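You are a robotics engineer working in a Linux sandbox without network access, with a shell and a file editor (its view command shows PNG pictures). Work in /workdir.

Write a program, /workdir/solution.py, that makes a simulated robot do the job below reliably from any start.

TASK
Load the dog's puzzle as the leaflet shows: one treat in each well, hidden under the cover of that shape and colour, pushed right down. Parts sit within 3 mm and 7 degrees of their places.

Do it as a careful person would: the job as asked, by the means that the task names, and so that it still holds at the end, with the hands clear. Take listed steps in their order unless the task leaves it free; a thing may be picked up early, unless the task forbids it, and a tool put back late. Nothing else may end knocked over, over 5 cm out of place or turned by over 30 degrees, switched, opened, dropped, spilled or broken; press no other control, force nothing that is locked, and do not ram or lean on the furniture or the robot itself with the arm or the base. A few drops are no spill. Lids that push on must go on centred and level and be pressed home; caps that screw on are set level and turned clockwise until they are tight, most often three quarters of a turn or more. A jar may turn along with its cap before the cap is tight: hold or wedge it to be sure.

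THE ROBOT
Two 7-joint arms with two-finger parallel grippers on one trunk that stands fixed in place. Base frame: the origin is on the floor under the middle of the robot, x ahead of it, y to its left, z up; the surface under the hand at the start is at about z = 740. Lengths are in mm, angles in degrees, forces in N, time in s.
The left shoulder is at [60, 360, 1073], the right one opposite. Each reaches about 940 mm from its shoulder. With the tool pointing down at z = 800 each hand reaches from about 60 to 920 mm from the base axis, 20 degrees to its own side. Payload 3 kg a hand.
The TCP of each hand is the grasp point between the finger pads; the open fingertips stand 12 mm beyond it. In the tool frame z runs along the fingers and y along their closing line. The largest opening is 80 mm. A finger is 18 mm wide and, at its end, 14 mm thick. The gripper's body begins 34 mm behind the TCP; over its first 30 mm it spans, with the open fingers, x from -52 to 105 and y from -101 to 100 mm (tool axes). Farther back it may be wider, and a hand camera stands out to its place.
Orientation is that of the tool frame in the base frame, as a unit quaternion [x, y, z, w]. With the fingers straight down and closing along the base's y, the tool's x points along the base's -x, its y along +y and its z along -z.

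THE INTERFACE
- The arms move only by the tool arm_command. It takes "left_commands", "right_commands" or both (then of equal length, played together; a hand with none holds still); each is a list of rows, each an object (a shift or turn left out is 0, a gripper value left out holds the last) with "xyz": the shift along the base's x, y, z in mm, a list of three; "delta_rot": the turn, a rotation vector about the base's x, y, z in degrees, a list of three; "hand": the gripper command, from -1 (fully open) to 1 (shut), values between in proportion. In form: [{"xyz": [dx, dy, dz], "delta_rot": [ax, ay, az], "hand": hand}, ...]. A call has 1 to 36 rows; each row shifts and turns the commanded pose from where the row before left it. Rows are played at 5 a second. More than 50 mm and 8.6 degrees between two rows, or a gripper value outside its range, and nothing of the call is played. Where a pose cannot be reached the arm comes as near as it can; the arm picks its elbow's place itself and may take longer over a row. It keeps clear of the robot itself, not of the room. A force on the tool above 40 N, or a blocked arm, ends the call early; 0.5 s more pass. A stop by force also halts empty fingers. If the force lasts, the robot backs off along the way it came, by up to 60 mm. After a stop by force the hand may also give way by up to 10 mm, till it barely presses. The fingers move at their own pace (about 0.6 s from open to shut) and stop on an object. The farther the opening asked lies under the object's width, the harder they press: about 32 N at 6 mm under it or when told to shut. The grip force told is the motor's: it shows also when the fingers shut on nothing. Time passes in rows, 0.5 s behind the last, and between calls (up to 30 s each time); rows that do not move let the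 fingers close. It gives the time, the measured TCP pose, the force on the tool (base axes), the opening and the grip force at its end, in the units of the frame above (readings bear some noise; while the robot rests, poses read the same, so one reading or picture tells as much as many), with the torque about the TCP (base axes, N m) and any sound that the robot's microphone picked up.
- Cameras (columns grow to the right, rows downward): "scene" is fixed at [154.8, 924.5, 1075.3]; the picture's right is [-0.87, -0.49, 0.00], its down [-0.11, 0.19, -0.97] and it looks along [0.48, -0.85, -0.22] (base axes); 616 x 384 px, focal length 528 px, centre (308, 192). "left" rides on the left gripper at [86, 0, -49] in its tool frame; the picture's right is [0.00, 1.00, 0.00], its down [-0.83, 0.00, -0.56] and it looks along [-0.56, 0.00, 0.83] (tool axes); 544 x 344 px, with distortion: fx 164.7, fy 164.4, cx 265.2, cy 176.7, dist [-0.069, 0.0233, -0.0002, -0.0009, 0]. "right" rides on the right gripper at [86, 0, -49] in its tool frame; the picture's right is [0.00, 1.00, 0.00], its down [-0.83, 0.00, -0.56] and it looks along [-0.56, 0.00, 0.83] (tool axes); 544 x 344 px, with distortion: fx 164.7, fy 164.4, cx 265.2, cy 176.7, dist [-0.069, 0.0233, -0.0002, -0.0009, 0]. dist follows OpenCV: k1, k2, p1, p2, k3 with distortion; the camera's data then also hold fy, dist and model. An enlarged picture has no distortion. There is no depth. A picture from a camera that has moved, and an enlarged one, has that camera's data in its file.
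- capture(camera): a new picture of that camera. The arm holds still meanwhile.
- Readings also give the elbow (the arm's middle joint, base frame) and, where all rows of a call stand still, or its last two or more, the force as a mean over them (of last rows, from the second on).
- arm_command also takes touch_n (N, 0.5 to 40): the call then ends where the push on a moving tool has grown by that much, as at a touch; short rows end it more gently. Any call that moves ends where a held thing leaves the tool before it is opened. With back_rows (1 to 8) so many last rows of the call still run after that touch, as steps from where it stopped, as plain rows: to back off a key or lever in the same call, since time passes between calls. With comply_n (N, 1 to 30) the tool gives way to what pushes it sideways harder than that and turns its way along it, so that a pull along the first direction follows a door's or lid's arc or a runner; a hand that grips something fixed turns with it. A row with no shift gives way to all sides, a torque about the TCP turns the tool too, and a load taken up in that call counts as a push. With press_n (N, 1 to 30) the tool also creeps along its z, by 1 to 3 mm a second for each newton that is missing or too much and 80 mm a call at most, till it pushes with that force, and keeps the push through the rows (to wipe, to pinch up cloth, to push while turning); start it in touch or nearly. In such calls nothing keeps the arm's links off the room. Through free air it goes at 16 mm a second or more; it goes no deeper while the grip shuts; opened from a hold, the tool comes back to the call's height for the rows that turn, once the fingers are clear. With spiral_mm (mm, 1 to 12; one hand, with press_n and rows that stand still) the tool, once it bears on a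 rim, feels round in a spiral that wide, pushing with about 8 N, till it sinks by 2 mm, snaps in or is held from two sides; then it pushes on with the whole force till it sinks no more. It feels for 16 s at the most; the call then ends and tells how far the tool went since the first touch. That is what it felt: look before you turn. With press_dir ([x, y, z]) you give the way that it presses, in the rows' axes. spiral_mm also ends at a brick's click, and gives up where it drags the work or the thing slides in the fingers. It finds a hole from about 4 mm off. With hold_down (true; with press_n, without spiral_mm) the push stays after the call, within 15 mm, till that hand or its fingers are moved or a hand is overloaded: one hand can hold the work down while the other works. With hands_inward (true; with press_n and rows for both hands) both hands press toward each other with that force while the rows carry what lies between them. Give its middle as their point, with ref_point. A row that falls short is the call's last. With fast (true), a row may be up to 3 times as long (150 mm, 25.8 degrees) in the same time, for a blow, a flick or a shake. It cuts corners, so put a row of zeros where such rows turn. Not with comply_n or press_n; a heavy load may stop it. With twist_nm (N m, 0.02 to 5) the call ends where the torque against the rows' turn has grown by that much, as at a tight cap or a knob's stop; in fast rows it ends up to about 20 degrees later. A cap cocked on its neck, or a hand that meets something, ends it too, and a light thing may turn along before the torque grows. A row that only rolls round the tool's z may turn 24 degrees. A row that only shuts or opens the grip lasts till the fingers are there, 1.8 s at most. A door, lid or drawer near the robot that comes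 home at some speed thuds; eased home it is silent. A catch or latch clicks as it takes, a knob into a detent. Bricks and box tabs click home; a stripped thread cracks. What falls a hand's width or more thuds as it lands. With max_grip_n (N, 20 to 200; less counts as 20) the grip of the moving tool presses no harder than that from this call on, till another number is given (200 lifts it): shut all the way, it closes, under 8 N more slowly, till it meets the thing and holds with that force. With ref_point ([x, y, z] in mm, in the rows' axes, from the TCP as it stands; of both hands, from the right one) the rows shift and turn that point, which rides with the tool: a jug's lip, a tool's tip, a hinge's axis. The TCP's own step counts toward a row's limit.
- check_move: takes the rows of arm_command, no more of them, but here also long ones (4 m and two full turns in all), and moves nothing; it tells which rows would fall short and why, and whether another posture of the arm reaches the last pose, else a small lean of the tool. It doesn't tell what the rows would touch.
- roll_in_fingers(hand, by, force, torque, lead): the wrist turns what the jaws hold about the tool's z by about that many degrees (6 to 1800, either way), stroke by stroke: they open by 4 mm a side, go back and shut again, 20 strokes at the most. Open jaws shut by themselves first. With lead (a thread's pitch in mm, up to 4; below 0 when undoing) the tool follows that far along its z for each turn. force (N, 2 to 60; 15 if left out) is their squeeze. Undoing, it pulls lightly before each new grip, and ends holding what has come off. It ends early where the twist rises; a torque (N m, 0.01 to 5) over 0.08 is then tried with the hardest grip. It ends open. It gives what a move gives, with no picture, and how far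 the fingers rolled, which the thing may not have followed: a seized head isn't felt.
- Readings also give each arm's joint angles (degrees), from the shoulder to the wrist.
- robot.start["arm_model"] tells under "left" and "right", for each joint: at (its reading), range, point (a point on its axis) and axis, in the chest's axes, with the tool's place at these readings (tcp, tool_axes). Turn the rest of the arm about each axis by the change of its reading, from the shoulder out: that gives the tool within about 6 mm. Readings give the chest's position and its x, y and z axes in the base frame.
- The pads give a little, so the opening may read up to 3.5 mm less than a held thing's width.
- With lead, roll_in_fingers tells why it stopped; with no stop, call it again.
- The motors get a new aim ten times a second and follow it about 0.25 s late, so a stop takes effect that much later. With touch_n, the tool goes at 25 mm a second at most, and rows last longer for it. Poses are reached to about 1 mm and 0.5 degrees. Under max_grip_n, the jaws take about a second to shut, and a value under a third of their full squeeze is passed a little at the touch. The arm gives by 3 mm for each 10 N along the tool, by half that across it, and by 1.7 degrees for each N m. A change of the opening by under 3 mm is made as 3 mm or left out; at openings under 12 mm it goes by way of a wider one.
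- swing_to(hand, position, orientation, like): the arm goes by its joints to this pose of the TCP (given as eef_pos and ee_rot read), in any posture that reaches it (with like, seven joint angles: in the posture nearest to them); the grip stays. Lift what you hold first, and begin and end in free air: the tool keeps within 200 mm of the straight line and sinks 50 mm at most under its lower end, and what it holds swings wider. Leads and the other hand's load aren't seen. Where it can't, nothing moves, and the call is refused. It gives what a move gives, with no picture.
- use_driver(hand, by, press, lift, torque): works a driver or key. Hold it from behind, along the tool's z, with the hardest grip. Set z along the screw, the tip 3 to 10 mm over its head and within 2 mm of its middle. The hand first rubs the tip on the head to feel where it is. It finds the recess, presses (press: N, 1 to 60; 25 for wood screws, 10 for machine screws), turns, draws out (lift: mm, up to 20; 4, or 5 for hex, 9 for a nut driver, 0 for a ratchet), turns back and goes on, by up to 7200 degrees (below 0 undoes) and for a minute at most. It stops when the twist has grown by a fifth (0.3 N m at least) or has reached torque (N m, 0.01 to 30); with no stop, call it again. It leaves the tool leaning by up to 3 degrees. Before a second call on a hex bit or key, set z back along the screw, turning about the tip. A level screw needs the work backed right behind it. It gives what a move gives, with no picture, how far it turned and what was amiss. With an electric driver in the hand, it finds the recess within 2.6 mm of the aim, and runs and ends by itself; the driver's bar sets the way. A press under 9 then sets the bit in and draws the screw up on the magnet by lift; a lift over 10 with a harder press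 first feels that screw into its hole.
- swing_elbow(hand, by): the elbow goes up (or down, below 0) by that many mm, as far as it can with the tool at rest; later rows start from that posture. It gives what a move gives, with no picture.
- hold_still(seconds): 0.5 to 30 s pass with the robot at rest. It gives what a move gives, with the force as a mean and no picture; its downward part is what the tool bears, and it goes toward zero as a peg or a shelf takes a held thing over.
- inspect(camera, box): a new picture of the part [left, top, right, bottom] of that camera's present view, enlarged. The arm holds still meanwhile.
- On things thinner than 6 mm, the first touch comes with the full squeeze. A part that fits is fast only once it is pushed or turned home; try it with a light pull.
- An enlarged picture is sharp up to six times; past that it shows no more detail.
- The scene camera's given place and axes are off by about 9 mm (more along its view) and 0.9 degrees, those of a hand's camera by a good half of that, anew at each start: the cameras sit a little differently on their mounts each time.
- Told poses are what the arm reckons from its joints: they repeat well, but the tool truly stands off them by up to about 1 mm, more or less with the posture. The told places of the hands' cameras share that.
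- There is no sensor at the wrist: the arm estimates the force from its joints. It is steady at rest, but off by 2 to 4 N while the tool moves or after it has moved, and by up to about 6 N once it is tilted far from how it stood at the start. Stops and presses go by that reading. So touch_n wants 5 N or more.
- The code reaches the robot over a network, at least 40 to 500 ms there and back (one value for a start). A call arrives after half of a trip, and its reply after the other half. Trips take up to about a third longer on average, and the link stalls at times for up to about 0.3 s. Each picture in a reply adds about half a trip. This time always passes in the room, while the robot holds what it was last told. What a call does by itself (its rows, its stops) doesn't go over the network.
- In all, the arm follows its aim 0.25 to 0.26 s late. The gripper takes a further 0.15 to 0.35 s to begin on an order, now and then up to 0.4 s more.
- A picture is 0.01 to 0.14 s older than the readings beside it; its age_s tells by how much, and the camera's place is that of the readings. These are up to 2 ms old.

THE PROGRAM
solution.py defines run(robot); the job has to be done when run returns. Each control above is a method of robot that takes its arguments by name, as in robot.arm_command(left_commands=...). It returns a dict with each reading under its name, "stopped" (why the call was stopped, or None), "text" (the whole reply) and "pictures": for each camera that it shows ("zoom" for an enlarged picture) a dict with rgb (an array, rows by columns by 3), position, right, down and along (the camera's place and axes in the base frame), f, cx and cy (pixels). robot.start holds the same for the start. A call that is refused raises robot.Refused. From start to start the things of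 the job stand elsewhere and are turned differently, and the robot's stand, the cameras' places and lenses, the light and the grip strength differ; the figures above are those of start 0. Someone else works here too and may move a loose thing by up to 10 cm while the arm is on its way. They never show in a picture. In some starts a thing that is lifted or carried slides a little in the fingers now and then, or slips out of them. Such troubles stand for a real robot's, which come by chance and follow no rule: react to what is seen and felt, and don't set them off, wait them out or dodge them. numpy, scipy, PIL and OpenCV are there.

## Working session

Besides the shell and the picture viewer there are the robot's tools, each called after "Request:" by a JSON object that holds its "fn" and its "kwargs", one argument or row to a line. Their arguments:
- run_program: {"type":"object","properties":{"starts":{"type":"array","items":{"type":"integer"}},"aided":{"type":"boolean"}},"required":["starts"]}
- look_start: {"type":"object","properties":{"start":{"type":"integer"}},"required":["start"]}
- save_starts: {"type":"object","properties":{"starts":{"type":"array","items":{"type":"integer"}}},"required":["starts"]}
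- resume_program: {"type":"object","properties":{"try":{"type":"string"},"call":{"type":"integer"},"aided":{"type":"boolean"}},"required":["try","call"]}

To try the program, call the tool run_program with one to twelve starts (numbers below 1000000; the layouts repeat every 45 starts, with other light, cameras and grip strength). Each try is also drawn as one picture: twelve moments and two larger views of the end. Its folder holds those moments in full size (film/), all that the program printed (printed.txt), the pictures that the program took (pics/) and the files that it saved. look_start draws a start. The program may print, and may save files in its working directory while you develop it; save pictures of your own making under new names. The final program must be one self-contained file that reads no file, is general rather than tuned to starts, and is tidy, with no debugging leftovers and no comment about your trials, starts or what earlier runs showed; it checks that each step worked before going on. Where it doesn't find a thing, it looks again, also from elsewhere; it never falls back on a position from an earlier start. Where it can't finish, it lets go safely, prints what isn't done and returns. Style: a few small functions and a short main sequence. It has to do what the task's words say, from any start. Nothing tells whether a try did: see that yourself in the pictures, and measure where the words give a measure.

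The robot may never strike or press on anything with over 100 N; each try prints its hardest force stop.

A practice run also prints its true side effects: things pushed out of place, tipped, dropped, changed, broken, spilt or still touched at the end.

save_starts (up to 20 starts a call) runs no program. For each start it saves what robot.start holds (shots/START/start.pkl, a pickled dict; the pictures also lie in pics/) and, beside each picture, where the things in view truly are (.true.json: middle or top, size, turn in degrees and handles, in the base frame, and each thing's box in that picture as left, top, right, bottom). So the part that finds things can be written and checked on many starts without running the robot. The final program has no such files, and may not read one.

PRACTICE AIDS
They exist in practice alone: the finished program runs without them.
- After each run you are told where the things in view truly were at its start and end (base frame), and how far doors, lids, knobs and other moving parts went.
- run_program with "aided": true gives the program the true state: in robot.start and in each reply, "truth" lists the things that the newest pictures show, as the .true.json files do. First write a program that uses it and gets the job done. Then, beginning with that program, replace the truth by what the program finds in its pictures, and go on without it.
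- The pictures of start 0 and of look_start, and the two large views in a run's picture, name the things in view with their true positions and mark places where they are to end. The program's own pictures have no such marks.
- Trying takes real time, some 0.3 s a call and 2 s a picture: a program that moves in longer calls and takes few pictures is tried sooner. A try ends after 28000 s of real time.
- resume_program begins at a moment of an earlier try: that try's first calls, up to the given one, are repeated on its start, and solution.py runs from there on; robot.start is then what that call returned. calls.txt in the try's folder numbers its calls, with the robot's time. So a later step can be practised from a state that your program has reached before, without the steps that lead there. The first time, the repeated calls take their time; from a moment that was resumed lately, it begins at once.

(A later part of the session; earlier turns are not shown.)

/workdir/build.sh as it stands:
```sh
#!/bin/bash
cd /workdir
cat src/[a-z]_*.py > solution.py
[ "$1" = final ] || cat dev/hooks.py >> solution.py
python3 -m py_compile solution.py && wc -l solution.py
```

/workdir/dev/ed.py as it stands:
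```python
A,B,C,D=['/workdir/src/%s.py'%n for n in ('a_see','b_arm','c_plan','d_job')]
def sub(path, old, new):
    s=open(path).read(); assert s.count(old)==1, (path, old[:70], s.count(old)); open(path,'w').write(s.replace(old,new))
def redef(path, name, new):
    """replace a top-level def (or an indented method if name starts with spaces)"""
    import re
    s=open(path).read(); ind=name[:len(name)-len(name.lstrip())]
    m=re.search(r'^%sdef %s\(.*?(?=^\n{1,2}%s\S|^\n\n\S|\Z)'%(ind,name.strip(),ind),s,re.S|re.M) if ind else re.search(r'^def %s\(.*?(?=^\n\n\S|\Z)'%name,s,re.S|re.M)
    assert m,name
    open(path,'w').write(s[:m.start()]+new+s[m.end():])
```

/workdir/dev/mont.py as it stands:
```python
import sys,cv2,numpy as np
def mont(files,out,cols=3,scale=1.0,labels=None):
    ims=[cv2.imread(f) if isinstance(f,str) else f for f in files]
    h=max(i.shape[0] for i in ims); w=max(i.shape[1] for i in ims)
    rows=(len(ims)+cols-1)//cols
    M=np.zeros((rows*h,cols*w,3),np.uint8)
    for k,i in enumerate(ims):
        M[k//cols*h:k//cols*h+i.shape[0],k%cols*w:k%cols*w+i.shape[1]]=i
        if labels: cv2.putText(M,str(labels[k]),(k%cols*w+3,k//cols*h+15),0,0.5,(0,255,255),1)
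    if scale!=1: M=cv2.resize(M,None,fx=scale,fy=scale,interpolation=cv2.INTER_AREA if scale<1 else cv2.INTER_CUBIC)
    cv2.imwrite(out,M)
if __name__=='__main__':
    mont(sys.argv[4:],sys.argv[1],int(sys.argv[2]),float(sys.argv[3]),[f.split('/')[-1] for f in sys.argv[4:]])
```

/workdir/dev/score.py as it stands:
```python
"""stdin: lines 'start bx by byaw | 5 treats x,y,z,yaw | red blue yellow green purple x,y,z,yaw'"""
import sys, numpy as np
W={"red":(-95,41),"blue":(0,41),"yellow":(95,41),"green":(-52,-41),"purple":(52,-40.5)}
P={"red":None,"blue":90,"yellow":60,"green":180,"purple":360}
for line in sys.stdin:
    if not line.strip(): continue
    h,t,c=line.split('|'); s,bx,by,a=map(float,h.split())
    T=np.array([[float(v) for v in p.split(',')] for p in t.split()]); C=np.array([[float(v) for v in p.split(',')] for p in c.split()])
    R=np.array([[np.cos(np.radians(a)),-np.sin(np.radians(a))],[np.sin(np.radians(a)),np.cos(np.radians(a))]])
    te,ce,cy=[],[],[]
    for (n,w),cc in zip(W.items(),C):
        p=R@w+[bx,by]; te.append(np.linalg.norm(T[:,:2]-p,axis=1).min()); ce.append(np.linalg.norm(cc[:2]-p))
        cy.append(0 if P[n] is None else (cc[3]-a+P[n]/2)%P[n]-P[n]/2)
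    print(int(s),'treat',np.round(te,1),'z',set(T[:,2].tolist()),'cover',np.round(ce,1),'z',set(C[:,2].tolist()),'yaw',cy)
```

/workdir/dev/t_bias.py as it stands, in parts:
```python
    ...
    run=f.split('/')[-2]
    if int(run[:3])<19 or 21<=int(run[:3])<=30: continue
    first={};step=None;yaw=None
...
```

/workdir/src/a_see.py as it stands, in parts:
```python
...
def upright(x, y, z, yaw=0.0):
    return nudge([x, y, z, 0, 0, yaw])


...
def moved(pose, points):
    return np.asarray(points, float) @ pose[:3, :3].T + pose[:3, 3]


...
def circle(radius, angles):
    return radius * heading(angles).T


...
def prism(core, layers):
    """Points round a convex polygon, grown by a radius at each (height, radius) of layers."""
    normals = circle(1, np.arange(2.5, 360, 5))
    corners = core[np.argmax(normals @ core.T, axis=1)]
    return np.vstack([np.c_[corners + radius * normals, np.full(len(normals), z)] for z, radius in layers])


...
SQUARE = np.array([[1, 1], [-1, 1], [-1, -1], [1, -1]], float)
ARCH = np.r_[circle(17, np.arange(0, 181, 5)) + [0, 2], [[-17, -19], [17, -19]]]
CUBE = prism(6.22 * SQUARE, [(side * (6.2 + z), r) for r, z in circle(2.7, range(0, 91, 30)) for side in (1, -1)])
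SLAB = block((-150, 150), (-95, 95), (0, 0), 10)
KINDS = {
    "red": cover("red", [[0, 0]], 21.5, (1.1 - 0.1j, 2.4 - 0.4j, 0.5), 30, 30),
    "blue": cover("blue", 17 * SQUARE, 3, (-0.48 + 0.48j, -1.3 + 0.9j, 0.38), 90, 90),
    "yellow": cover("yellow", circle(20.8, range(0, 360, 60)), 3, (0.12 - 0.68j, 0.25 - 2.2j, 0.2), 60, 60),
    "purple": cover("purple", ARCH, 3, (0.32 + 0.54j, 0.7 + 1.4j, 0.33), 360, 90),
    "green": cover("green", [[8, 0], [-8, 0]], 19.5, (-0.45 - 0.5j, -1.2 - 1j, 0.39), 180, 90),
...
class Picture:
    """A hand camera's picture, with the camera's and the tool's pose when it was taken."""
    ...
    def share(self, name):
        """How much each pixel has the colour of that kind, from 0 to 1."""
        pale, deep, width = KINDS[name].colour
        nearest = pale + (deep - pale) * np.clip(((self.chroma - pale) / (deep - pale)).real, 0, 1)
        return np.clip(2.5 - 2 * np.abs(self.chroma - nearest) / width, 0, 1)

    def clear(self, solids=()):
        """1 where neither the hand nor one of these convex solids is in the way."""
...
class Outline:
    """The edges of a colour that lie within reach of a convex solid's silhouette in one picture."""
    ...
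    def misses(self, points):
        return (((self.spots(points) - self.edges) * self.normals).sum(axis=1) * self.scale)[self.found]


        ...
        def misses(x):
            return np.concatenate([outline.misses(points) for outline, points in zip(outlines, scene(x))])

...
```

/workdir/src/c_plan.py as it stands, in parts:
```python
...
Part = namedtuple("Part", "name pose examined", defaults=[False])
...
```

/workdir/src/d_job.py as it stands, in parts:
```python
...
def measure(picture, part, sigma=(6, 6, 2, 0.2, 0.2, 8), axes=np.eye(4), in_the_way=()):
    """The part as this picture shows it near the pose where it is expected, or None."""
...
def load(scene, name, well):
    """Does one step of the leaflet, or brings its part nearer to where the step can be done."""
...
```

```bash
cd /workdir && sed -i 's/,.yaw.,cy)/,"yaw",np.array(cy))/' dev/score.py && python3 dev/score.py <<'E'
26 567 212 9 | 523,162,779 625,181,779 654,266,779 467,236,779 560,252,779 | 467,236,789,62 561,252,789,8 655,266,789,70 523,162,789,-171 625,179,789,9
27 494 -11 -174 | 497,-51,779 593,-41,779 438,24,779 541,36,779 | 593,-41,789,-83 498,-51,789,-83 405,-62,789,67 540,36,789,-174 438,24,789,-173
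28 654 186 -80 | 603,230,779 621,128,779 709,99,779 693,193,779 677,286,779 | 677,286,789,134 694,193,789,-80 710,99,789,-20 603,230,789,100 622,128,789,-80
29 475 157 -14 | 577,174,779 392,220,779 415,128,779 485,196,779 516,105,779 | 393,219,789,79 485,195,789,-13 577,174,789,166 414,128,789,-14 516,105,789,-14
32 461 197 83 | 496,141,779 509,243,779 | 409,109,789,80 422,203,789,172 434,296,789,82 496,140,789,82 509,243,789,83
33 603 188 -86 | 557,237,779 566,133,779 | 637,285,789,136 643,191,789,-175 650,96,789,155 558,237,789,95 566,133,789,-86
E
for s in 27 32 33; do echo == $s; grep -h "sits\|SETBACK\|^load\|fallen" runs/035_start$s/log.txt | tr '\n' ';' | sed 's/;load/\nload/g; s/   */ /g' | cut -c1-330; echo; done; sed -i 's/if int(run\[:3\])<19 or 21<=int(run\[:3\])<=30: continue/if int(run[:3])<35: continue/' dev/t_bias.py; python3 dev/t_bias.py
```

```text
26 treat [1.7 0.8 1.4 1.7 0.9] z {779.0} cover [1.7 0.6 1.5 1.7 1.2] z {789.0} yaw [ 0. -1.  1.  0.  0.]
27 treat [ 0.9  1.5 92.3  0.9  0.2] z {779.0} cover [0.9 0.8 1.2 1.6 0.2] z {789.0} yaw [0. 1. 1. 0. 1.]
28 treat [1.1 1.4 2.  1.6 2.2] z {779.0} cover [1.1 0.4 1.  1.6 1.2] z {789.0} yaw [0. 0. 0. 0. 0.]
29 treat [0.8 0.8 0.2 1.8 0.4] z {779.0} cover [0.8 1.8 0.2 1.9 0.4] z {789.0} yaw [0. 1. 0. 0. 0.]
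32 treat [93.4 97.2 93.7  0.9  1.6] z {779.0} cover [1.3 2.  2.1 0.8 1.6] z {789.0} yaw [ 0. -1. -1. -1.  0.]
33 treat [93.9 97.  92.2  1.5  0.4] z {779.0} cover [0.7 0.9 0.5 0.5 0.4] z {789.0} yaw [0. 1. 1. 1. 0.]
== 27
load ('treat', 'red'); sits [-0.3 1.7 0.3] 1 False; sits [-0.3 1.7 0.3] 5 True; sits [ 0.5 -0.6 -0.2] 1.2 True
load ('treat', 'blue'); sits [0. 1.5 0.7] 1 False; sits [0. 1.5 0.7] 5 True; sits [-0.8 0.4 0.5] 1.2 True
load ('treat', 'yellow'); sits [0. 1.4 1.2] 1 False; sits [0. 1.4 1.2] 5 True; sits [ 1.1 -0.2 0.5] 1.2 True
load ('treat', 'purple'); sits [-0.5 1.8 0.4] 1 False; sits [-0.5 1.8 0.4] 5 True; sits [0.2 0.1 0.2] 1.2 True
load ('treat', 'green'); sits [0.8 3. 0.6] 1 False; sits [0.8 3. 0.6] 5 True; sits [ 0.4 -0.2 -0.1] 1.2 True
load ('red', 'red');SETBACK the right arm did not get where it was sent pic 55; sits [-0.7 0.4 0.7] 2.2 True; sits [ 0.7 -0.4 0.4] 2.2 True; sits [ 0.3 -0.4 -0.1] 2.2 True; sits [ 0.3 -0.5 -0.1] 2.2 True; sits [ 1.2 0. -0.5] 2.2 True
load ('red', 'red'); sits [ 0.5 -0.5 -0.9] 2.8 True
load ('blue', 'blue'); sits [-0.9 0.3 0.6] 2.8 True
load ('yellow', 'yellow'); sits [ 0.9 -0.2 0.8] 2.8 True
load ('purple', 'purple'); sits [ 0.3 -0.3 0.6] 2.8 True
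load ('green', 'green'); sits [ 0.8 -0.1 -0.4] 2.8 True; sits [-0.2 0.9 0.3] 5 True; sits [-0.9 -0. 0. ] 5 True; sits None 5 False; sits [-1. 1. 0.] 5 True; sits [1.2 0.6 0.1] 5 True; sits [1.2 0.5 0.2] 5 True;

== 32
load ('treat', 'red'); sits [-0. 1.8 -0.7] 1 False; sits [-0. 1.8 -0.7] 5 True; sits [ 0.1 0.3 -0.6] 1.2 True
load ('treat', 'blue'); sits [-0.9 1. -1. ] 1 False; sits [-0.9 1. -1. ] 5 True; sits [-0.1 0.4 -0.5] 1.2 True
load ('treat', 'yellow'); sits [-0.3 -0.2 -0.4] 1 True
load ('treat', 'purple'); sits [-1.1 -0.2 -0.3] 1 False; sits [-1.1 -0.2 -0.3] 5 True; sits [ 0.4 -1.1 -0.4] 1.2 True
load ('treat', 'green'); sits [ 0. 0.3 -0.2] 1 True
load ('red', 'red');SETBACK the right arm did not get where it was sent pic 48; sits [-0. 0.6 -0.2] 2.2 True; sits [-0.2 0.4 0.2] 2.2 True; sits [ 0.4 -1.1 -0.4] 2.2 True; sits [ 0.1 0.4 -0.1] 2.2 True; sits [-0. -0. -0.5] 2.2 True
load ('red', 'red'); sits [ 0.2 0.1 -0.7] 2.8 True
load ('blue', 'blue'); sits [-0.3 0.3 0.2] 2.8 True
load ('yellow', 'yellow'); sits [-0.4 -0.2 1.1] 2.8 True
load ('purple', 'purple');SETBACK the purple cover slipped out of the fingers pic 71; fallen purple [634. 165. 759. 0. 0.] -> [635.7 171.1 757.8 138.8 1.7] match 0.84 pics [73, 74, 75, 76]; sits None 5 False; sits [-0.2 1.4 -0. ] 5 True; sits [-0.1 0.4 -0.1] 2.2 True; sits [ 0.5 -1.1 -0.3] 2.2 True; sits [ 1.2 0.1 -0.2] 5 True; 
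load ('purple', 'purple'); sits [ 0.3 -1.3 -1.4] 2.8 True
load ('green', 'green'); sits [-0.2 -0. 0.9] 2.8 True; sits None 5 False; sits [-0.3 0.6 -0. ] 5 True; sits [ 0.3 -0.2 -0. ] 5 True; sits [-0.2 1.4 0. ] 5 True; sits [ 1.3 0. -0.2] 5 True; sits [ 0.3 -0.3 -0.2] 5 True;

== 33
load ('treat', 'red'); sits [-0.5 1.3 -0.2] 1 False; sits [-0.5 1.3 -0.2] 5 True; sits [ 1.1 0. -0.6] 1.2 True
load ('treat', 'blue'); sits [0.2 0.8 0.5] 1 True
load ('treat', 'yellow'); sits [-0.1 1.2 0.6] 1 False; sits [-0.1 1.2 0.6] 5 True; sits [0. 0.1 0.4] 1.2 True
load ('treat', 'purple'); sits [-0.2 0.5 -0.2] 1 True
load ('treat', 'green'); sits [-0.7 0.2 0. ] 1 True
load ('red', 'red'); sits [ 1. -0.3 -1.7] 2.8 True
load ('blue', 'blue');SETBACK the blue cover slipped out of the fingers pic 51; fallen blue [ 694. -123. 759. 0. 0.] -> [ 689.1 -123.2 758.1 -11.5 0.2] match 0.99 pics [53, 54, 55, 56]; sits [-0.3 -0.2 -0. ] 5 True; sits [0.3 0.7 0.6] 2.2 True; sits [-0.3 0.3 0. ] 2.2 True; sits [0.1 0.5 0.8] 2.2 True; sits [-0.1 0.2 0.9] 2.2 Tr
load ('blue', 'blue'); sits [ 0.1 0.7 -0.1] 2.8 True
load ('yellow', 'yellow'); sits [ 0.2 -0.1 0.4] 2.8 True
load ('purple', 'purple');SETBACK the purple cover slipped out of the fingers pic 67; fallen purple [547. 138. 789. 0. 0.] -> [547. 138. 789. -90. 90.] match 0.00 pics [69, 70, 71, 72]; fallen purple [730. 36. 759. 0. 0.] -> [ 712.5 42.3 759.1 -155. 89.8] match 0.75 pics [73, 74, 75, 76]; sits [-0. 1. 0.6] 5 True; sits [-0.3 -0.
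load ('purple', 'purple');SETBACK the purple cover slipped out of the fingers pic 81; fallen purple [556. -66. 759. 0. 0.] -> [555.4 -71. 758.1 172.6 0.3] match 0.98 pics [83, 84, 85, 86]; sits [0.1 0.8 0.6] 5 True; sits [-0.2 -0.2 0. ] 5 True; sits [-0.4 0.3 -0.1] 2.2 True; sits [0.1 0.5 0.9] 2.2 True; sits [-0.1 1.4 0.2] 5 Tru
load ('purple', 'purple'); sits [-0.2 0.6 0.9] 2.8 True
load ('green', 'green'); sits [-1. 0.1 -0.1] 2.8 True; sits [-0.1 1.1 0.4] 5 True; sits None 5 False; sits [ 0.3 0.9 -0.1] 5 True; sits [-0.3 -0.3 -0. ] 5 True; sits [0. 1.3 0.1] 5 True; sits [ 0.9 0. -0. ] 5 True;

30 rms diff 0.26394443859772204 mean (-0.05000000000000001-0.060000000000000005j)
tool [-0.01+0.04j  0.11-0.02j] rms 0.2345374581482495
tool+const [ 0.01-0.07j  0.12-0.01j -0.12-0.07j] rms 0.22084755160399025
red 6 [-0.04-0.02j  0.23-0.01j] rms 0.3 0.18
blue 6 [-0.08+0.13j  0.1 +0.03j] rms 0.22 0.14
yellow 6 [ 0.  +0.02j -0.01-0.09j] rms 0.21 0.18
purple 6 [0.  -0.01j 0.26-0.02j] rms 0.29 0.14
green 6 [0.01+0.04j 0.01-0.03j] rms 0.29 0.29
yaw1 [-103.66  -85.7   -82.1   -80.03    6.89] yaw2 [-101.13  -82.85   -3.35   82.67   99.16]
```

View /workdir/runs/035_start33/film.png

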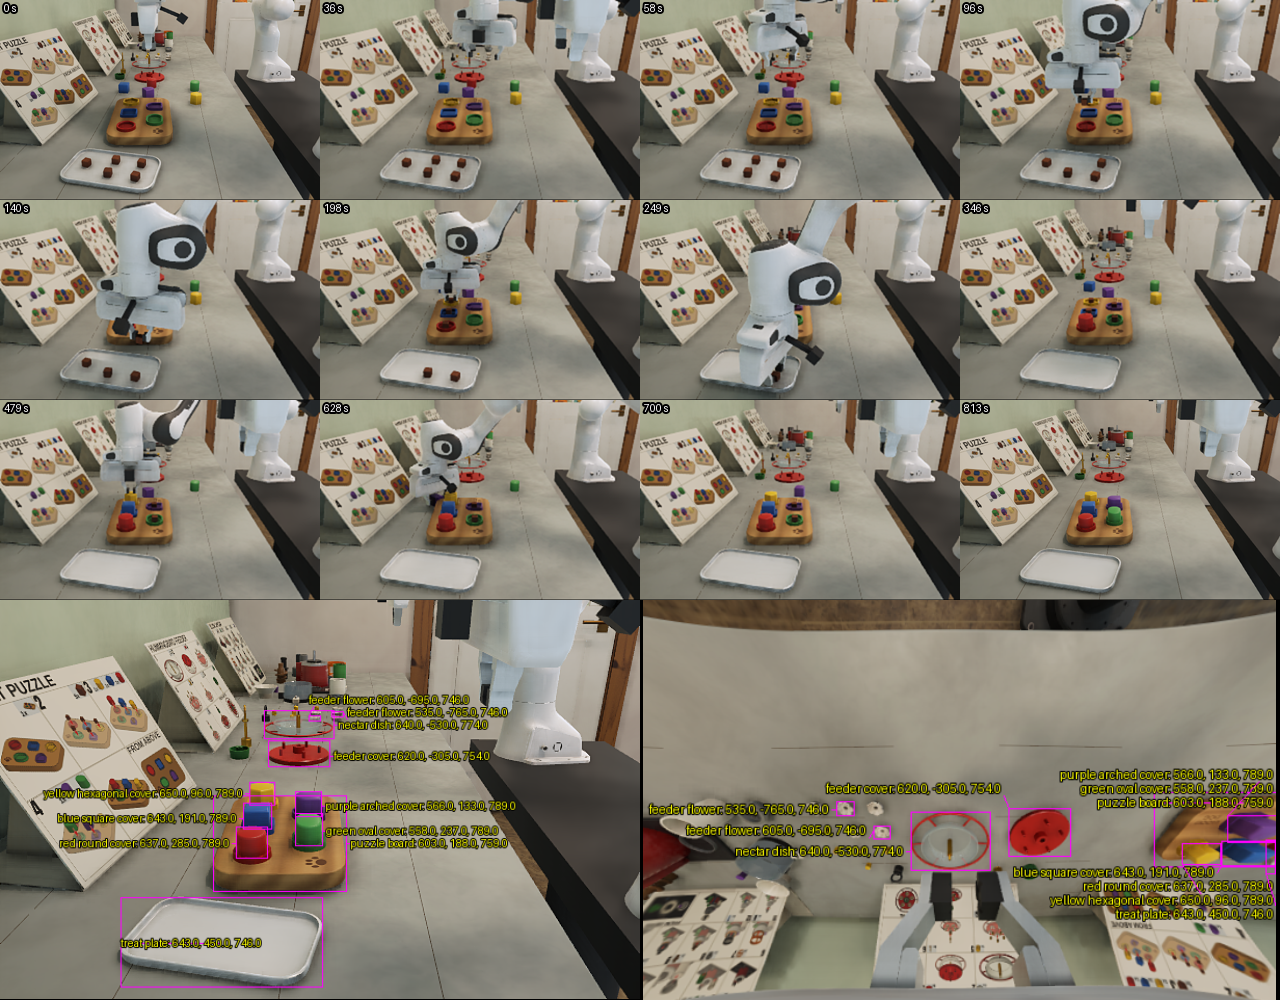

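```bash
cd /workdir && for r in 019 020 034 035; do echo $r slides $(cat runs/${r}_*/log.txt | grep -c '^slide') press10 $(cat runs/${r}_*/log.txt | grep -c "'press_n': 10") push $(cat runs/${r}_*/log.txt | grep -c "^push_home") p22 $(cat runs/${r}_*/log.txt | grep -c "'press_n': 22") touchstop $(cat runs/${r}_*/log.txt | grep "'touch_n': 6" | grep -c stopped); done; python3 - <<'E'
import glob,re,numpy as np
np.set_printoptions(suppress=True,precision=2,linewidth=200)
for R in ('034','035'):
  for f in sorted(glob.glob(f'/workdir/runs/{R}_start*/log.txt')):
    v=[];ih=[];wl=[];st=[];step=None
    for l in open(f):
        if m:=re.match(r"load \('(\w+)', '(\w+)'\)",l): step=m.groups()
        elif m:=re.match(r'\s+([LR]) t\d+ n\d+ (?:\{.*\})? ?\[([^\]]*)\]',l): yaw=float(m.group(2).split()[3])
        elif (m:=re.match(r'\s+sits \[(.*)\] 1 ',l)): v.append(complex(*map(float,m.group(1).split()[:2]))/np.exp(1j*np.radians(yaw)))
        elif step and step[0]=='treat' and (m:=re.match(r'\s+fit (\w+) (\w+) \w+ \[(.*?)\] d \[(.*?)\]',l)):
            d=list(map(float,m.group(4).split()));c=complex(*d[:2])/np.exp(1j*np.radians(yaw));p=list(map(float,m.group(3).split()))
            if m.group(1)=='line_up': (ih if m.group(2)=='measure' else wl).append((c.real,c.imag,d[2]))
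            if m.group(1)=='remeasure': st.append(p[2]+d[2]-753)
    print(f.split('/')[-2],'first',np.round(np.mean(v),2),'inhand',np.mean(ih,0),'well',np.mean(wl,0),'standing dz',np.mean(st[0::2]).round(2),np.mean(st[1::2]).round(2))
E
grep -A22 -m1 "^load ('treat', 'green')" runs/035_start27/log.txt | cut -c1-200
```

```text
019 slides 13 press10 1 push 26 p22 0 touchstop 14
020 slides 11 press10 0 push 16 p22 0 touchstop 6
034 slides 11 press10 3 push 30 p22 0 touchstop 3
035 slides 21 press10 0 push 30 p22 0 touchstop 4
034_start0 first (-0.89-0.12j) inhand [ 1.05  0.28 -0.74] well [-0.15 -0.05  0.2 ] standing dz 0.76 0.54
034_start18 first (-0.75-0.05j) inhand [ 1.48  1.05 -0.32] well [-0.36 -0.08  0.24] standing dz 0.27 0.28
034_start19 first (-0.74-0.17j) inhand [ 0.73 -0.19 -0.92] well [-0.43  0.18  0.26] standing dz 0.4 0.12
034_start22 first (-0.46-0.3j) inhand [ 0.96  0.43 -0.98] well [-0.4   0.32  0.14] standing dz 0.3 0.22
034_start24 first (-0.46+0.3j) inhand [ 0.72  0.19 -0.54] well [-0.56 -0.05 -0.04] standing dz 0.12 0.05
034_start25 first (-1.09+0.04j) inhand [ 1.09  0.4  -0.72] well [-0.5   0.03  0.22] standing dz -0.26 -0.34
035_start26 first (-0.94+0.09j) inhand [ 1.    0.19 -0.7 ] well [ 0.07  0.33 -0.14] standing dz -0.12 -0.22
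035_start27 first (-1.87+0.23j) inhand [ 1.54 -0.06 -1.02] well [ 0.1   0.01 -0.16] standing dz -0.58 -0.64
035_start28 first (-1.35+0.03j) inhand [ 0.75  0.8  -1.12] well [ 0.18  0.01 -0.12] standing dz -0.32 -0.28
035_start29 first (-1.45+0.36j) inhand [ 1.46 -0.09 -1.02] well [ 0.33 -0.02 -0.2 ] standing dz -0.5 -0.5
035_start32 first (-0.86-0.38j) inhand [ 0.83  0.45 -1.6 ] well [-0.4   0.55 -0.06] standing dz 0.06 -0.34
035_start33 first (-0.9-0.01j) inhand [ 0.9   0.78 -1.3 ] well [-0.02 -0.04 -0.18] standing dz -0.32 -0.62
load ('treat', 'green')
 plan treat [663.6 261.8 753.   19.4   0. ] left (270, 0, 0, 0, 0) goal [540.   36.7 779.    6.9   0. ] cost 4.2
  L t289 n12  [663.5 261.9 859.8 -70.3  -0.1] gap 14.7 F [0.5, -1.7, 0.1] J [  3  28   7 114  -5  38 -57] 
  L t290 n1  [663.5 261.8 859.9 -70.3  -0.1] gap 37.8 F [0.5, -1.7, 0.2] J [  3  28   7 114  -5  38 -57] 
   fit remeasure measure treat [663.6 261.8 753.   19.4   0. ] d [ 1.2 -1.8 -0.6  0.4  0. ] match 1.00 pic 50
  L t293 n6  [665.5 259.9 808.8 -70.3  -0.2] gap 37.8 F [-0.9, -1.2, 0.5] J [  3  34   6 112  -6  34 -57] 
  L t296 n8 {'touch_n': 9} [664.3 259.7 763.4 -70.4   0.1] gap 37.8 F [-1.2, -1.9, 0.2] J [  4  40   6 111  -7  30 -56] 
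   fit remeasure measure treat [664.8 260.  752.4  19.7   0. ] d [ 0.1 -0.4 -0.   0.1 -0. ] match 1.00 pic 51
  L t299 n3 {'max_grip_n': 20} [664.4 259.7 763.4 -70.4   0.1] gap 16.8 F [-1.0, -1.9, 0.3] J [  4  40   6 111  -7  30 -56] 
  L t301 n5  [663.9 260.1 829.8 -70.4   0.1] gap 16.8 F [0.0, -1.6, 2.0] J [  2  31   7 113  -6  36 -57] 
  L t304 n12  [540.   36.7 859.6 -83.4   0.4] gap 16.8 F [-0.4, -0.3, 0.1] J [ 19  24  15 121  -9  36 -43] 
   fit line_up measure treat [540.   36.6 848.6   6.6   0.5] d [-0.  -1.8 -1.   0.   0.6] match 1.00 pic 52
   fit line_up measure_well green [ 540.    36.7  770.  -173.1    0. ] d [ 0.5 -0.4 -0.2  0.   0. ] match 1.00 pic 52
lower (array([540.5,  38. , 790.9, -83.1,  -0.6]), 792.5)
  L t306 n3  [540.1  37.8 859.7 -83.   -1. ] gap 16.8 F [-0.5, 0.0, 0.4] J [ 20  24  14 121 -11  37 -41] 
  L t309 n8 {'touch_n': 12} [540.8  37.3 813.2 -82.9  -0.7] gap 16.8 F [-1.4, -1.2, 0.5] J [ 21  30  13 120 -13  32 -40] 
  L t313 n16 {'touch_n': 6} [541.5  39.  791.7 -83.   -0.8] gap 16.8 F [-1.3, -1.8, 0.4] J [ 21  33  12 119 -14  30 -40] 
  L t314 n1  [541.5  39.2 791.9 -83.   -0.3] gap 30.8 F [-1.7, -1.7, 0.1] J [ 21  33  12 120 -14  29 -40] 
  L t316 n5  [541.1  39.4 860.3 -83.   -0.3] gap 30.8 F [-1.7, -1.9, 1.0] J [ 19  24  15 121 -10  36 -42] 
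  L t318 n1  [541.1  39.4 860.3 -83.   -0.3] gap 14.7 F [-1.7, -1.9, 1.0] J [ 19  24  15 121 -10  36 -42] 
   fit look_into measure_well green [ 540.    36.7  770.  -173.1    0. ] d [ 0.4 -0.5 -0.2 -0.   0. ] match 1.00 pic 53
   fit misfit measure treat [ 540.4   36.3  778.8 -173.1    0. ] d [ 0.8  3.  -0.   0.6  0. ] match 0.93 pic 53
   sits [0.8 3.  0.6] 1 False
```

```bash
cd /workdir && python3 dev/mont.py /tmp/m.png 2 1 runs/035_start27/o051.jpg runs/035_start27/o052.jpg
```

```text
(no output)
```

View /tmp/m.png

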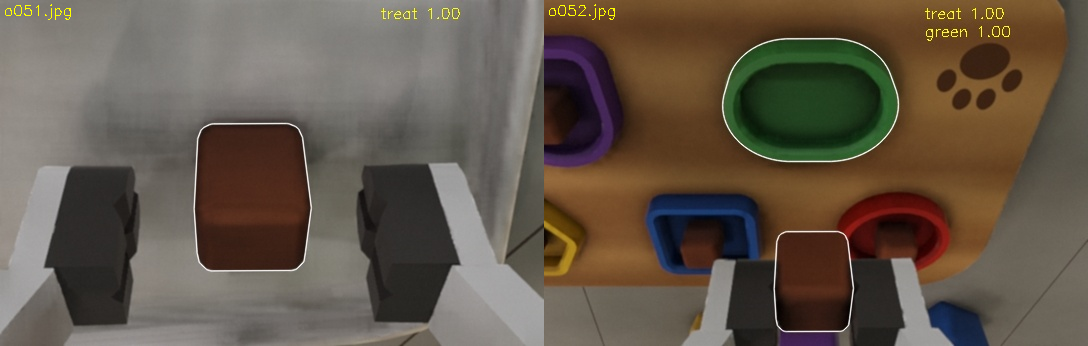

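```bash
cd /workdir && cat > dev/t_cube.py <<'E'
import glob,re,pickle,numpy as np,types,sys
src=''.join(open(f).read() for f in sorted(glob.glob('/workdir/src/[a-z]_*.py')))
S=types.ModuleType('S');exec(src,S.__dict__)
np.set_printoptions(suppress=True,precision=2,linewidth=200)
cases=[]
for d in sorted(glob.glob('/workdir/runs/035_start*')):
    P=pickle.load(open(d+'/shots.pkl','rb'));shots={s['n']:s for s in P['shots']}
    pic=lambda n:S.Picture(*[shots[n][k] for k in ('shot','correction','tool','gap','cast')])
    for l in open(d+'/log.txt'):
        if m:=re.match(r'\s+fit (\w+) measure treat \[(.*?)\] d \[(.*?)\].* pic (\d+)',l):
            p=np.array(m.group(2).split(),float);n=int(m.group(4))
            if m.group(1)=='remeasure': last=(pic(n),S.upright(*p[:4]))
            if m.group(1)=='line_up': cases.append((last,(pic(n),S.upright(*p[:4]))))
print(len(cases))
for tot,r in [(8.92,2.7),(8.92,3.0),(8.92,3.2),(9,3.2),(9,3.5),(9,3.8),(8.85,3.0)]:
    S.KINDS['treat']=S.KINDS['treat']._replace(solid=S.prism((tot-r)*S.SQUARE,[(side*(tot-r+z),q) for q,z in S.circle(r,range(0,91,30)) for side in (1,-1)]))
    out=[]
    for (p1,a),(p2,b) in cases:
        s1=S.measure(p1,S.Part('treat',a));s2=S.measure(p2,S.Part('treat',b),(4,.7,3,.7,4,1),axes=p2.tool)
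        pts=S.moved(p1.from_base@s1.pose,S.KINDS['treat'].solid);o=S.Outline(p1,p1.share('treat'),p1.clear(),pts,1.5)
        t1,t2=(np.linalg.inv(p1.tool)@s1.pose)[:3,3],(np.linalg.inv(p2.tool)@s2.pose)[:3,3]
        out.append((s1.pose[2,3]-753,np.minimum(abs(o.misses(pts)),.5).mean(),*(t2-t1)))
    out=np.array(out);print((tot,r),'standing dz %.2f miss %.3f'%tuple(out[:,:2].mean(0)),'inhand-standing',out[:,2:].mean(0),'sd',out[:,2:].std(0))
E
python3 dev/t_cube.py
```

```text
30
(8.92, 2.7) standing dz -0.48 miss 0.045 inhand-standing [-0.84  0.29  0.88] sd [0.42 0.7  0.85]
(8.92, 3.0) standing dz 0.06 miss 0.037 inhand-standing [-0.66  0.28  0.76] sd [0.43 0.68 0.83]
(8.92, 3.2) standing dz 0.42 miss 0.055 inhand-standing [-0.54  0.27  0.69] sd [0.43 0.67 0.83]
(9, 3.2) standing dz -0.17 miss 0.052 inhand-standing [-0.52  0.28  0.68] sd [0.43 0.68 0.84]
(9, 3.5) standing dz 0.39 miss 0.090 inhand-standing [-0.31  0.27  0.54] sd [0.43 0.65 0.82]
(9, 3.8) standing dz 0.94 miss 0.132 inhand-standing [-0.09  0.26  0.4 ] sd [0.44 0.62 0.81]
(8.85, 3.0) standing dz 0.57 miss 0.038 inhand-standing [-0.68  0.27  0.78] sd [0.43 0.68 0.83]
```

```bash
cd /workdir && python3 - <<'E'
import sys; sys.path.insert(0,'dev')
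from ed import *
sub(A,"CUBE = prism(6.22 * SQUARE, [(side * (6.2 + z), r) for r, z in circle(2.7, range(0, 91, 30)) for side in (1, -1)])","CUBE = prism(5.92 * SQUARE, [(side * (5.92 + z), r) for r, z in circle(3, range(0, 91, 30)) for side in (1, -1)])")
E
./build.sh
```

```text
1355 solution.py
```

Request:
{"fn": "run_program", "kwargs": {
  "starts": [35,36,37,39,4,30]
}}

```text
start 35: the program ran to its end; ended at 549 s after 317 calls; force stops 0; side effects: none; picture: runs/036_start35/film.png
truly, at the start (base frame, mm): puzzle board middle [556.0, 24.0, 759.0], turned 151.0 degrees; dog treat middle [472.0, 308.0, 753.0], turned -74.0 degrees; red round cover middle [785.0, -176.0, 759.0], turned -14.0 degrees; dog treat middle [494.0, 261.0, 753.0], turned -71.0 degrees; blue square cover middle [715.0, -224.0, 759.0], turned 154.0 degrees; dog treat middle [530.0, 336.0, 753.0], turned -57.0 degrees; yellow hexagonal cover middle [456.0, -218.0, 759.0], turned 78.0 degrees; dog treat middle [553.0, 289.0, 753.0], turned -62.0 degrees; green oval cover middle [608.0, -311.0, 759.0], turned -8.0 degrees; dog treat middle [600.0, 341.0, 753.0], turned -74.0 degrees; purple arched cover middle [595.0, -241.0, 759.0], turned -26.0 degrees; feeder cover middle [620.0, -455.0, 754.0], turned -90.0 degrees; treat plate middle [541.0, 312.0, 746.0], turned -64.0 degrees; ant moat middle [765.0, -445.0, 753.0], turned -90.0 degrees; puzzle leaflet middle [944.0, 61.0, 873.0], turned -86.0 degrees
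truly, at the end (base frame, mm): puzzle board middle [556.0, 24.0, 759.0], turned 151.0 degrees; dog treat middle [454.0, 35.0, 779.0], turned -119.0 degrees; red round cover middle [620.0, -57.0, 789.0], turned -22.0 degrees; blue square cover middle [538.0, -11.0, 789.0], turned 151.0 degrees; dog treat middle [532.0, 84.0, 779.0], turned -29.0 degrees; yellow hexagonal cover middle [455.0, 36.0, 789.0], turned 91.0 degrees; dog treat middle [537.0, -11.0, 779.0], turned -29.0 degrees; green oval cover middle [622.0, 35.0, 789.0], turned -29.0 degrees; dog treat middle [622.0, 35.0, 779.0], turned -119.0 degrees; purple arched cover middle [532.0, 85.0, 789.0], turned 151.0 degrees; feeder cover middle [620.0, -455.0, 754.0], turned -90.0 degrees; treat plate middle [541.0, 312.0, 746.0], turned -64.0 degrees; nectar dish middle [640.0, -680.0, 774.0], turned -90.0 degrees
Looking again: the blue cover is not where it was.

start 36: the program ran to its end; ended at 499 s after 276 calls; force stops 0; side effects: none; picture: runs/036_start36/film.png
truly, at the start (base frame, mm): puzzle board middle [658.0, 130.0, 759.0], turned 32.0 degrees; dog treat middle [520.0, 409.0, 753.0], turned -82.0 degrees; red round cover middle [720.0, -156.0, 759.0], turned 103.0 degrees; dog treat middle [537.0, 359.0, 753.0], turned -78.0 degrees; blue square cover middle [708.0, -90.0, 759.0], turned -74.0 degrees; dog treat middle [582.0, 429.0, 753.0], turned -65.0 degrees; yellow hexagonal cover middle [501.0, -77.0, 759.0], turned -28.0 degrees; dog treat middle [598.0, 379.0, 753.0], turned -70.0 degrees; green oval cover middle [492.0, -205.0, 759.0], turned 129.0 degrees; dog treat middle [652.0, 424.0, 753.0], turned -82.0 degrees; purple arched cover middle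 [630.0, -118.0, 759.0], turned -127.0 degrees; feeder cover middle [670.0, -355.0, 754.0], turned -90.0 degrees; treat plate middle [590.0, 404.0, 746.0], turned -72.0 degrees; ant moat middle [815.0, -345.0, 753.0], turned -90.0 degrees
truly, at the end (base frame, mm): puzzle board middle [658.0, 130.0, 759.0], turned 32.0 degrees; dog treat middle [636.0, 66.0, 779.0], turned -58.0 degrees; red round cover middle [556.0, 113.0, 789.0], turned 105.0 degrees; dog treat middle [557.0, 113.0, 779.0], turned -58.0 degrees; blue square cover middle [638.0, 164.0, 789.0], turned -58.0 degrees; dog treat middle [724.0, 123.0, 779.0], turned -58.0 degrees; yellow hexagonal cover middle [718.0, 213.0, 789.0], turned -28.0 degrees; dog treat middle [638.0, 164.0, 779.0], turned -58.0 degrees; green oval cover middle [637.0, 67.0, 789.0], turned 32.0 degrees; dog treat middle [719.0, 214.0, 779.0], turned -58.0 degrees; purple arched cover middle [725.0, 122.0, 789.0], turned 32.0 degrees; treat plate middle [590.0, 404.0, 746.0], turned -72.0 degrees; nectar dish middle [690.0, -580.0, 774.0], turned -90.0 degrees; feeder cover middle [670.0, -355.0, 754.0], turned -90.0 degrees

start 37: the program ran to its end; ended at 462 s after 285 calls; force stops 0; side effects: none; picture: runs/036_start37/film.png
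truly, at the start (base frame, mm): puzzle board middle [558.0, 130.0, 759.0], turned 4.0 degrees; dog treat middle [488.0, 355.0, 753.0], turned -102.0 degrees; red round cover middle [710.0, -228.0, 759.0], turned -113.0 degrees; dog treat middle [486.0, 303.0, 753.0], turned -99.0 degrees; blue square cover middle [806.0, -245.0, 759.0], turned -173.0 degrees; dog treat middle [553.0, 352.0, 753.0], turned -85.0 degrees; yellow hexagonal cover middle [456.0, -105.0, 759.0], turned 108.0 degrees; dog treat middle [551.0, 300.0, 753.0], turned -91.0 degrees; green oval cover middle [353.0, -211.0, 759.0], turned -148.0 degrees; dog treat middle [617.0, 323.0, 753.0], turned -102.0 degrees; purple arched cover middle [713.0, -146.0, 759.0], turned -18.0 degrees; treat plate middle [552.0, 326.0, 746.0], turned -92.0 degrees; feeder cover middle [620.0, -405.0, 754.0], turned -90.0 degrees; puzzle leaflet middle [932.0, 149.0, 873.0], turned -95.0 degrees
truly, at the end (base frame, mm): puzzle board middle [558.0, 130.0, 759.0], turned 4.0 degrees; dog treat middle [509.0, 85.0, 779.0], turned -86.0 degrees; red round cover middle [460.0, 165.0, 789.0], turned -114.0 degrees; dog treat middle [461.0, 164.0, 779.0], turned -87.0 degrees; blue square cover middle [555.0, 171.0, 789.0], turned -177.0 degrees; dog treat middle [613.0, 93.0, 779.0], turned -85.0 degrees; yellow hexagonal cover middle [651.0, 176.0, 789.0], turned 124.0 degrees; dog treat middle [555.0, 170.0, 779.0], turned -86.0 degrees; green oval cover middle [509.0, 85.0, 789.0], turned -176.0 degrees; dog treat middle [650.0, 177.0, 779.0], turned -86.0 degrees; purple arched cover middle [613.0, 93.0, 789.0], turned 3.0 degrees; feeder cover middle [620.0, -405.0, 754.0], turned -90.0 degrees; treat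 plate middle [552.0, 326.0, 746.0], turned -92.0 degrees; nectar dish middle [640.0, -630.0, 774.0], turned -90.0 degrees

start 39: the program ran to its end; ended at 456 s after 277 calls; force stops 0; side effects: none; picture: runs/036_start39/film.png
truly, at the start (base frame, mm): puzzle board middle [601.0, 35.0, 759.0], turned -165.0 degrees; dog treat middle [653.0, 278.0, 753.0], turned -98.0 degrees; red round cover middle [671.0, -284.0, 759.0], turned 153.0 degrees; dog treat middle [655.0, 226.0, 753.0], turned -94.0 degrees; blue square cover middle [783.0, -241.0, 759.0], turned -85.0 degrees; dog treat middle [718.0, 280.0, 753.0], turned -81.0 degrees; yellow hexagonal cover middle [592.0, -153.0, 759.0], turned -171.0 degrees; dog treat middle [720.0, 228.0, 753.0], turned -86.0 degrees; green oval cover middle [469.0, -178.0, 759.0], turned -72.0 degrees; dog treat middle [784.0, 256.0, 753.0], turned -98.0 degrees; purple arched cover middle [693.0, -192.0, 759.0], turned -149.0 degrees; feeder cover middle [670.0, -405.0, 754.0], turned -90.0 degrees; ant moat middle [815.0, -395.0, 753.0], turned -90.0 degrees; hanger rod middle [815.0, -490.0, 795.0], turned 90.0 degrees; treat plate middle [719.0, 254.0, 746.0], turned -88.0 degrees; nectar dish middle [690.0, -630.0, 774.0], turned -90.0 degrees
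truly, at the end (base frame, mm): puzzle board middle [601.0, 35.0, 759.0], turned -165.0 degrees; dog treat middle [520.0, -28.0, 779.0], turned -75.0 degrees; red round cover middle [703.0, 21.0, 789.0], turned 136.0 degrees; dog treat middle [611.0, -3.0, 779.0], turned -75.0 degrees; blue square cover middle [612.0, -2.0, 789.0], turned -75.0 degrees; dog treat middle [540.0, 62.0, 779.0], turned -75.0 degrees; yellow hexagonal cover middle [520.0, -27.0, 789.0], turned -165.0 degrees; dog treat middle [703.0, 21.0, 779.0], turned -75.0 degrees; green oval cover middle [641.0, 89.0, 789.0], turned -165.0 degrees; dog treat middle [640.0, 89.0, 779.0], turned -165.0 degrees; purple arched cover middle [541.0, 61.0, 789.0], turned -165.0 degrees; feeder cover middle [670.0, -405.0, 754.0], turned -90.0 degrees; nectar dish middle [690.0, -630.0, 774.0], turned -90.0 degrees

start 4: the program ran to its end; ended at 617 s after 343 calls; force stops 0; side effects: none; picture: runs/036_start4/film.png
truly, at the start (base frame, mm): puzzle board middle [671.0, 195.0, 759.0], turned 177.0 degrees; dog treat middle [585.0, 450.0, 753.0], turned -93.0 degrees; red round cover middle [740.0, -147.0, 759.0], turned -69.0 degrees; dog treat middle [592.0, 399.0, 753.0], turned -89.0 degrees; blue square cover middle [851.0, -54.0, 759.0], turned 65.0 degrees; dog treat middle [650.0, 458.0, 753.0], turned -76.0 degrees; yellow hexagonal cover middle [584.0, 6.0, 759.0], turned 2.0 degrees; dog treat middle [656.0, 406.0, 753.0], turned -81.0 degrees; green oval cover middle [662.0, -58.0, 759.0], turned 5.0 degrees; dog treat middle [718.0, 440.0, 753.0], turned -93.0 degrees; purple arched cover middle [712.0, 6.0, 759.0], turned 178.0 degrees; feeder cover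 middle [720.0, -305.0, 754.0], turned -90.0 degrees; treat plate middle [653.0, 432.0, 746.0], turned -83.0 degrees; ant moat middle [865.0, -295.0, 753.0], turned -90.0 degrees; hanger rod middle [865.0, -390.0, 795.0], turned 90.0 degrees; nectar dish middle [740.0, -530.0, 774.0], turned -90.0 degrees
truly, at the end (base frame, mm): puzzle board middle [671.0, 195.0, 759.0], turned 177.0 degrees; red round cover middle [764.0, 151.0, 789.0], turned -75.0 degrees; blue square cover middle [669.0, 154.0, 789.0], turned 88.0 degrees; yellow hexagonal cover middle [574.0, 159.0, 789.0], turned -2.0 degrees; green oval cover middle [725.0, 235.0, 789.0], turned 0.0 degrees; dog treat middle [724.0, 235.0, 779.0], turned -92.0 degrees; purple arched cover middle [621.0, 238.0, 789.0], turned 177.0 degrees; treat plate middle [653.0, 432.0, 746.0], turned -83.0 degrees
Looking again: the green cover slipped out of the fingers.

start 30: the program ran to its end; ended at 453 s after 285 calls; force stops 0; side effects: none; picture: runs/036_start30/film.png
truly, at the start (base frame, mm): puzzle board middle [579.0, 229.0, 759.0], turned 8.0 degrees; dog treat middle [499.0, 473.0, 753.0], turned -73.0 degrees; red round cover middle [705.0, -54.0, 759.0], turned -137.0 degrees; dog treat middle [522.0, 427.0, 753.0], turned -70.0 degrees; blue square cover middle [909.0, 93.0, 759.0], turned -84.0 degrees; dog treat middle [557.0, 503.0, 753.0], turned -56.0 degrees; yellow hexagonal cover middle [566.0, 44.0, 759.0], turned -64.0 degrees; dog treat middle [580.0, 456.0, 753.0], turned -61.0 degrees; green oval cover middle [545.0, -80.0, 759.0], turned 129.0 degrees; dog treat middle [627.0, 509.0, 753.0], turned -73.0 degrees; purple arched cover middle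 [680.0, 43.0, 759.0], turned -57.0 degrees; feeder cover middle [620.0, -205.0, 754.0], turned -90.0 degrees; ant moat middle [765.0, -195.0, 753.0], turned -90.0 degrees; hanger rod middle [765.0, -290.0, 795.0], turned 90.0 degrees; treat plate middle [568.0, 479.0, 746.0], turned -63.0 degrees; nectar dish middle [640.0, -430.0, 774.0], turned -90.0 degrees
truly, at the end (base frame, mm): puzzle board middle [579.0, 229.0, 759.0], turned 8.0 degrees; dog treat middle [636.0, 196.0, 779.0], turned -82.0 degrees; red round cover middle [480.0, 256.0, 789.0], turned -138.0 degrees; dog treat middle [480.0, 256.0, 779.0], turned -83.0 degrees; blue square cover middle [574.0, 268.0, 789.0], turned -82.0 degrees; dog treat middle [533.0, 180.0, 779.0], turned -82.0 degrees; yellow hexagonal cover middle [669.0, 282.0, 789.0], turned -52.0 degrees; dog treat middle [573.0, 268.0, 779.0], turned -83.0 degrees; green oval cover middle [534.0, 180.0, 789.0], turned -172.0 degrees; dog treat middle [668.0, 281.0, 779.0], turned -83.0 degrees; purple arched cover middle [635.0, 196.0, 789.0], turned 8.0 degrees; treat plate middle [568.0, 479.0, 746.0], turned -63.0 degrees; feeder flower middle [535.0, -665.0, 746.0], turned -67.0 degrees; feeder flower middle [605.0, -595.0, 746.0], turned -21.0 degrees; feeder flower middle [535.0, -735.0, 746.0], turned -44.0 degrees; nectar dish middle [640.0, -430.0, 774.0], turned -90.0 degrees
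```

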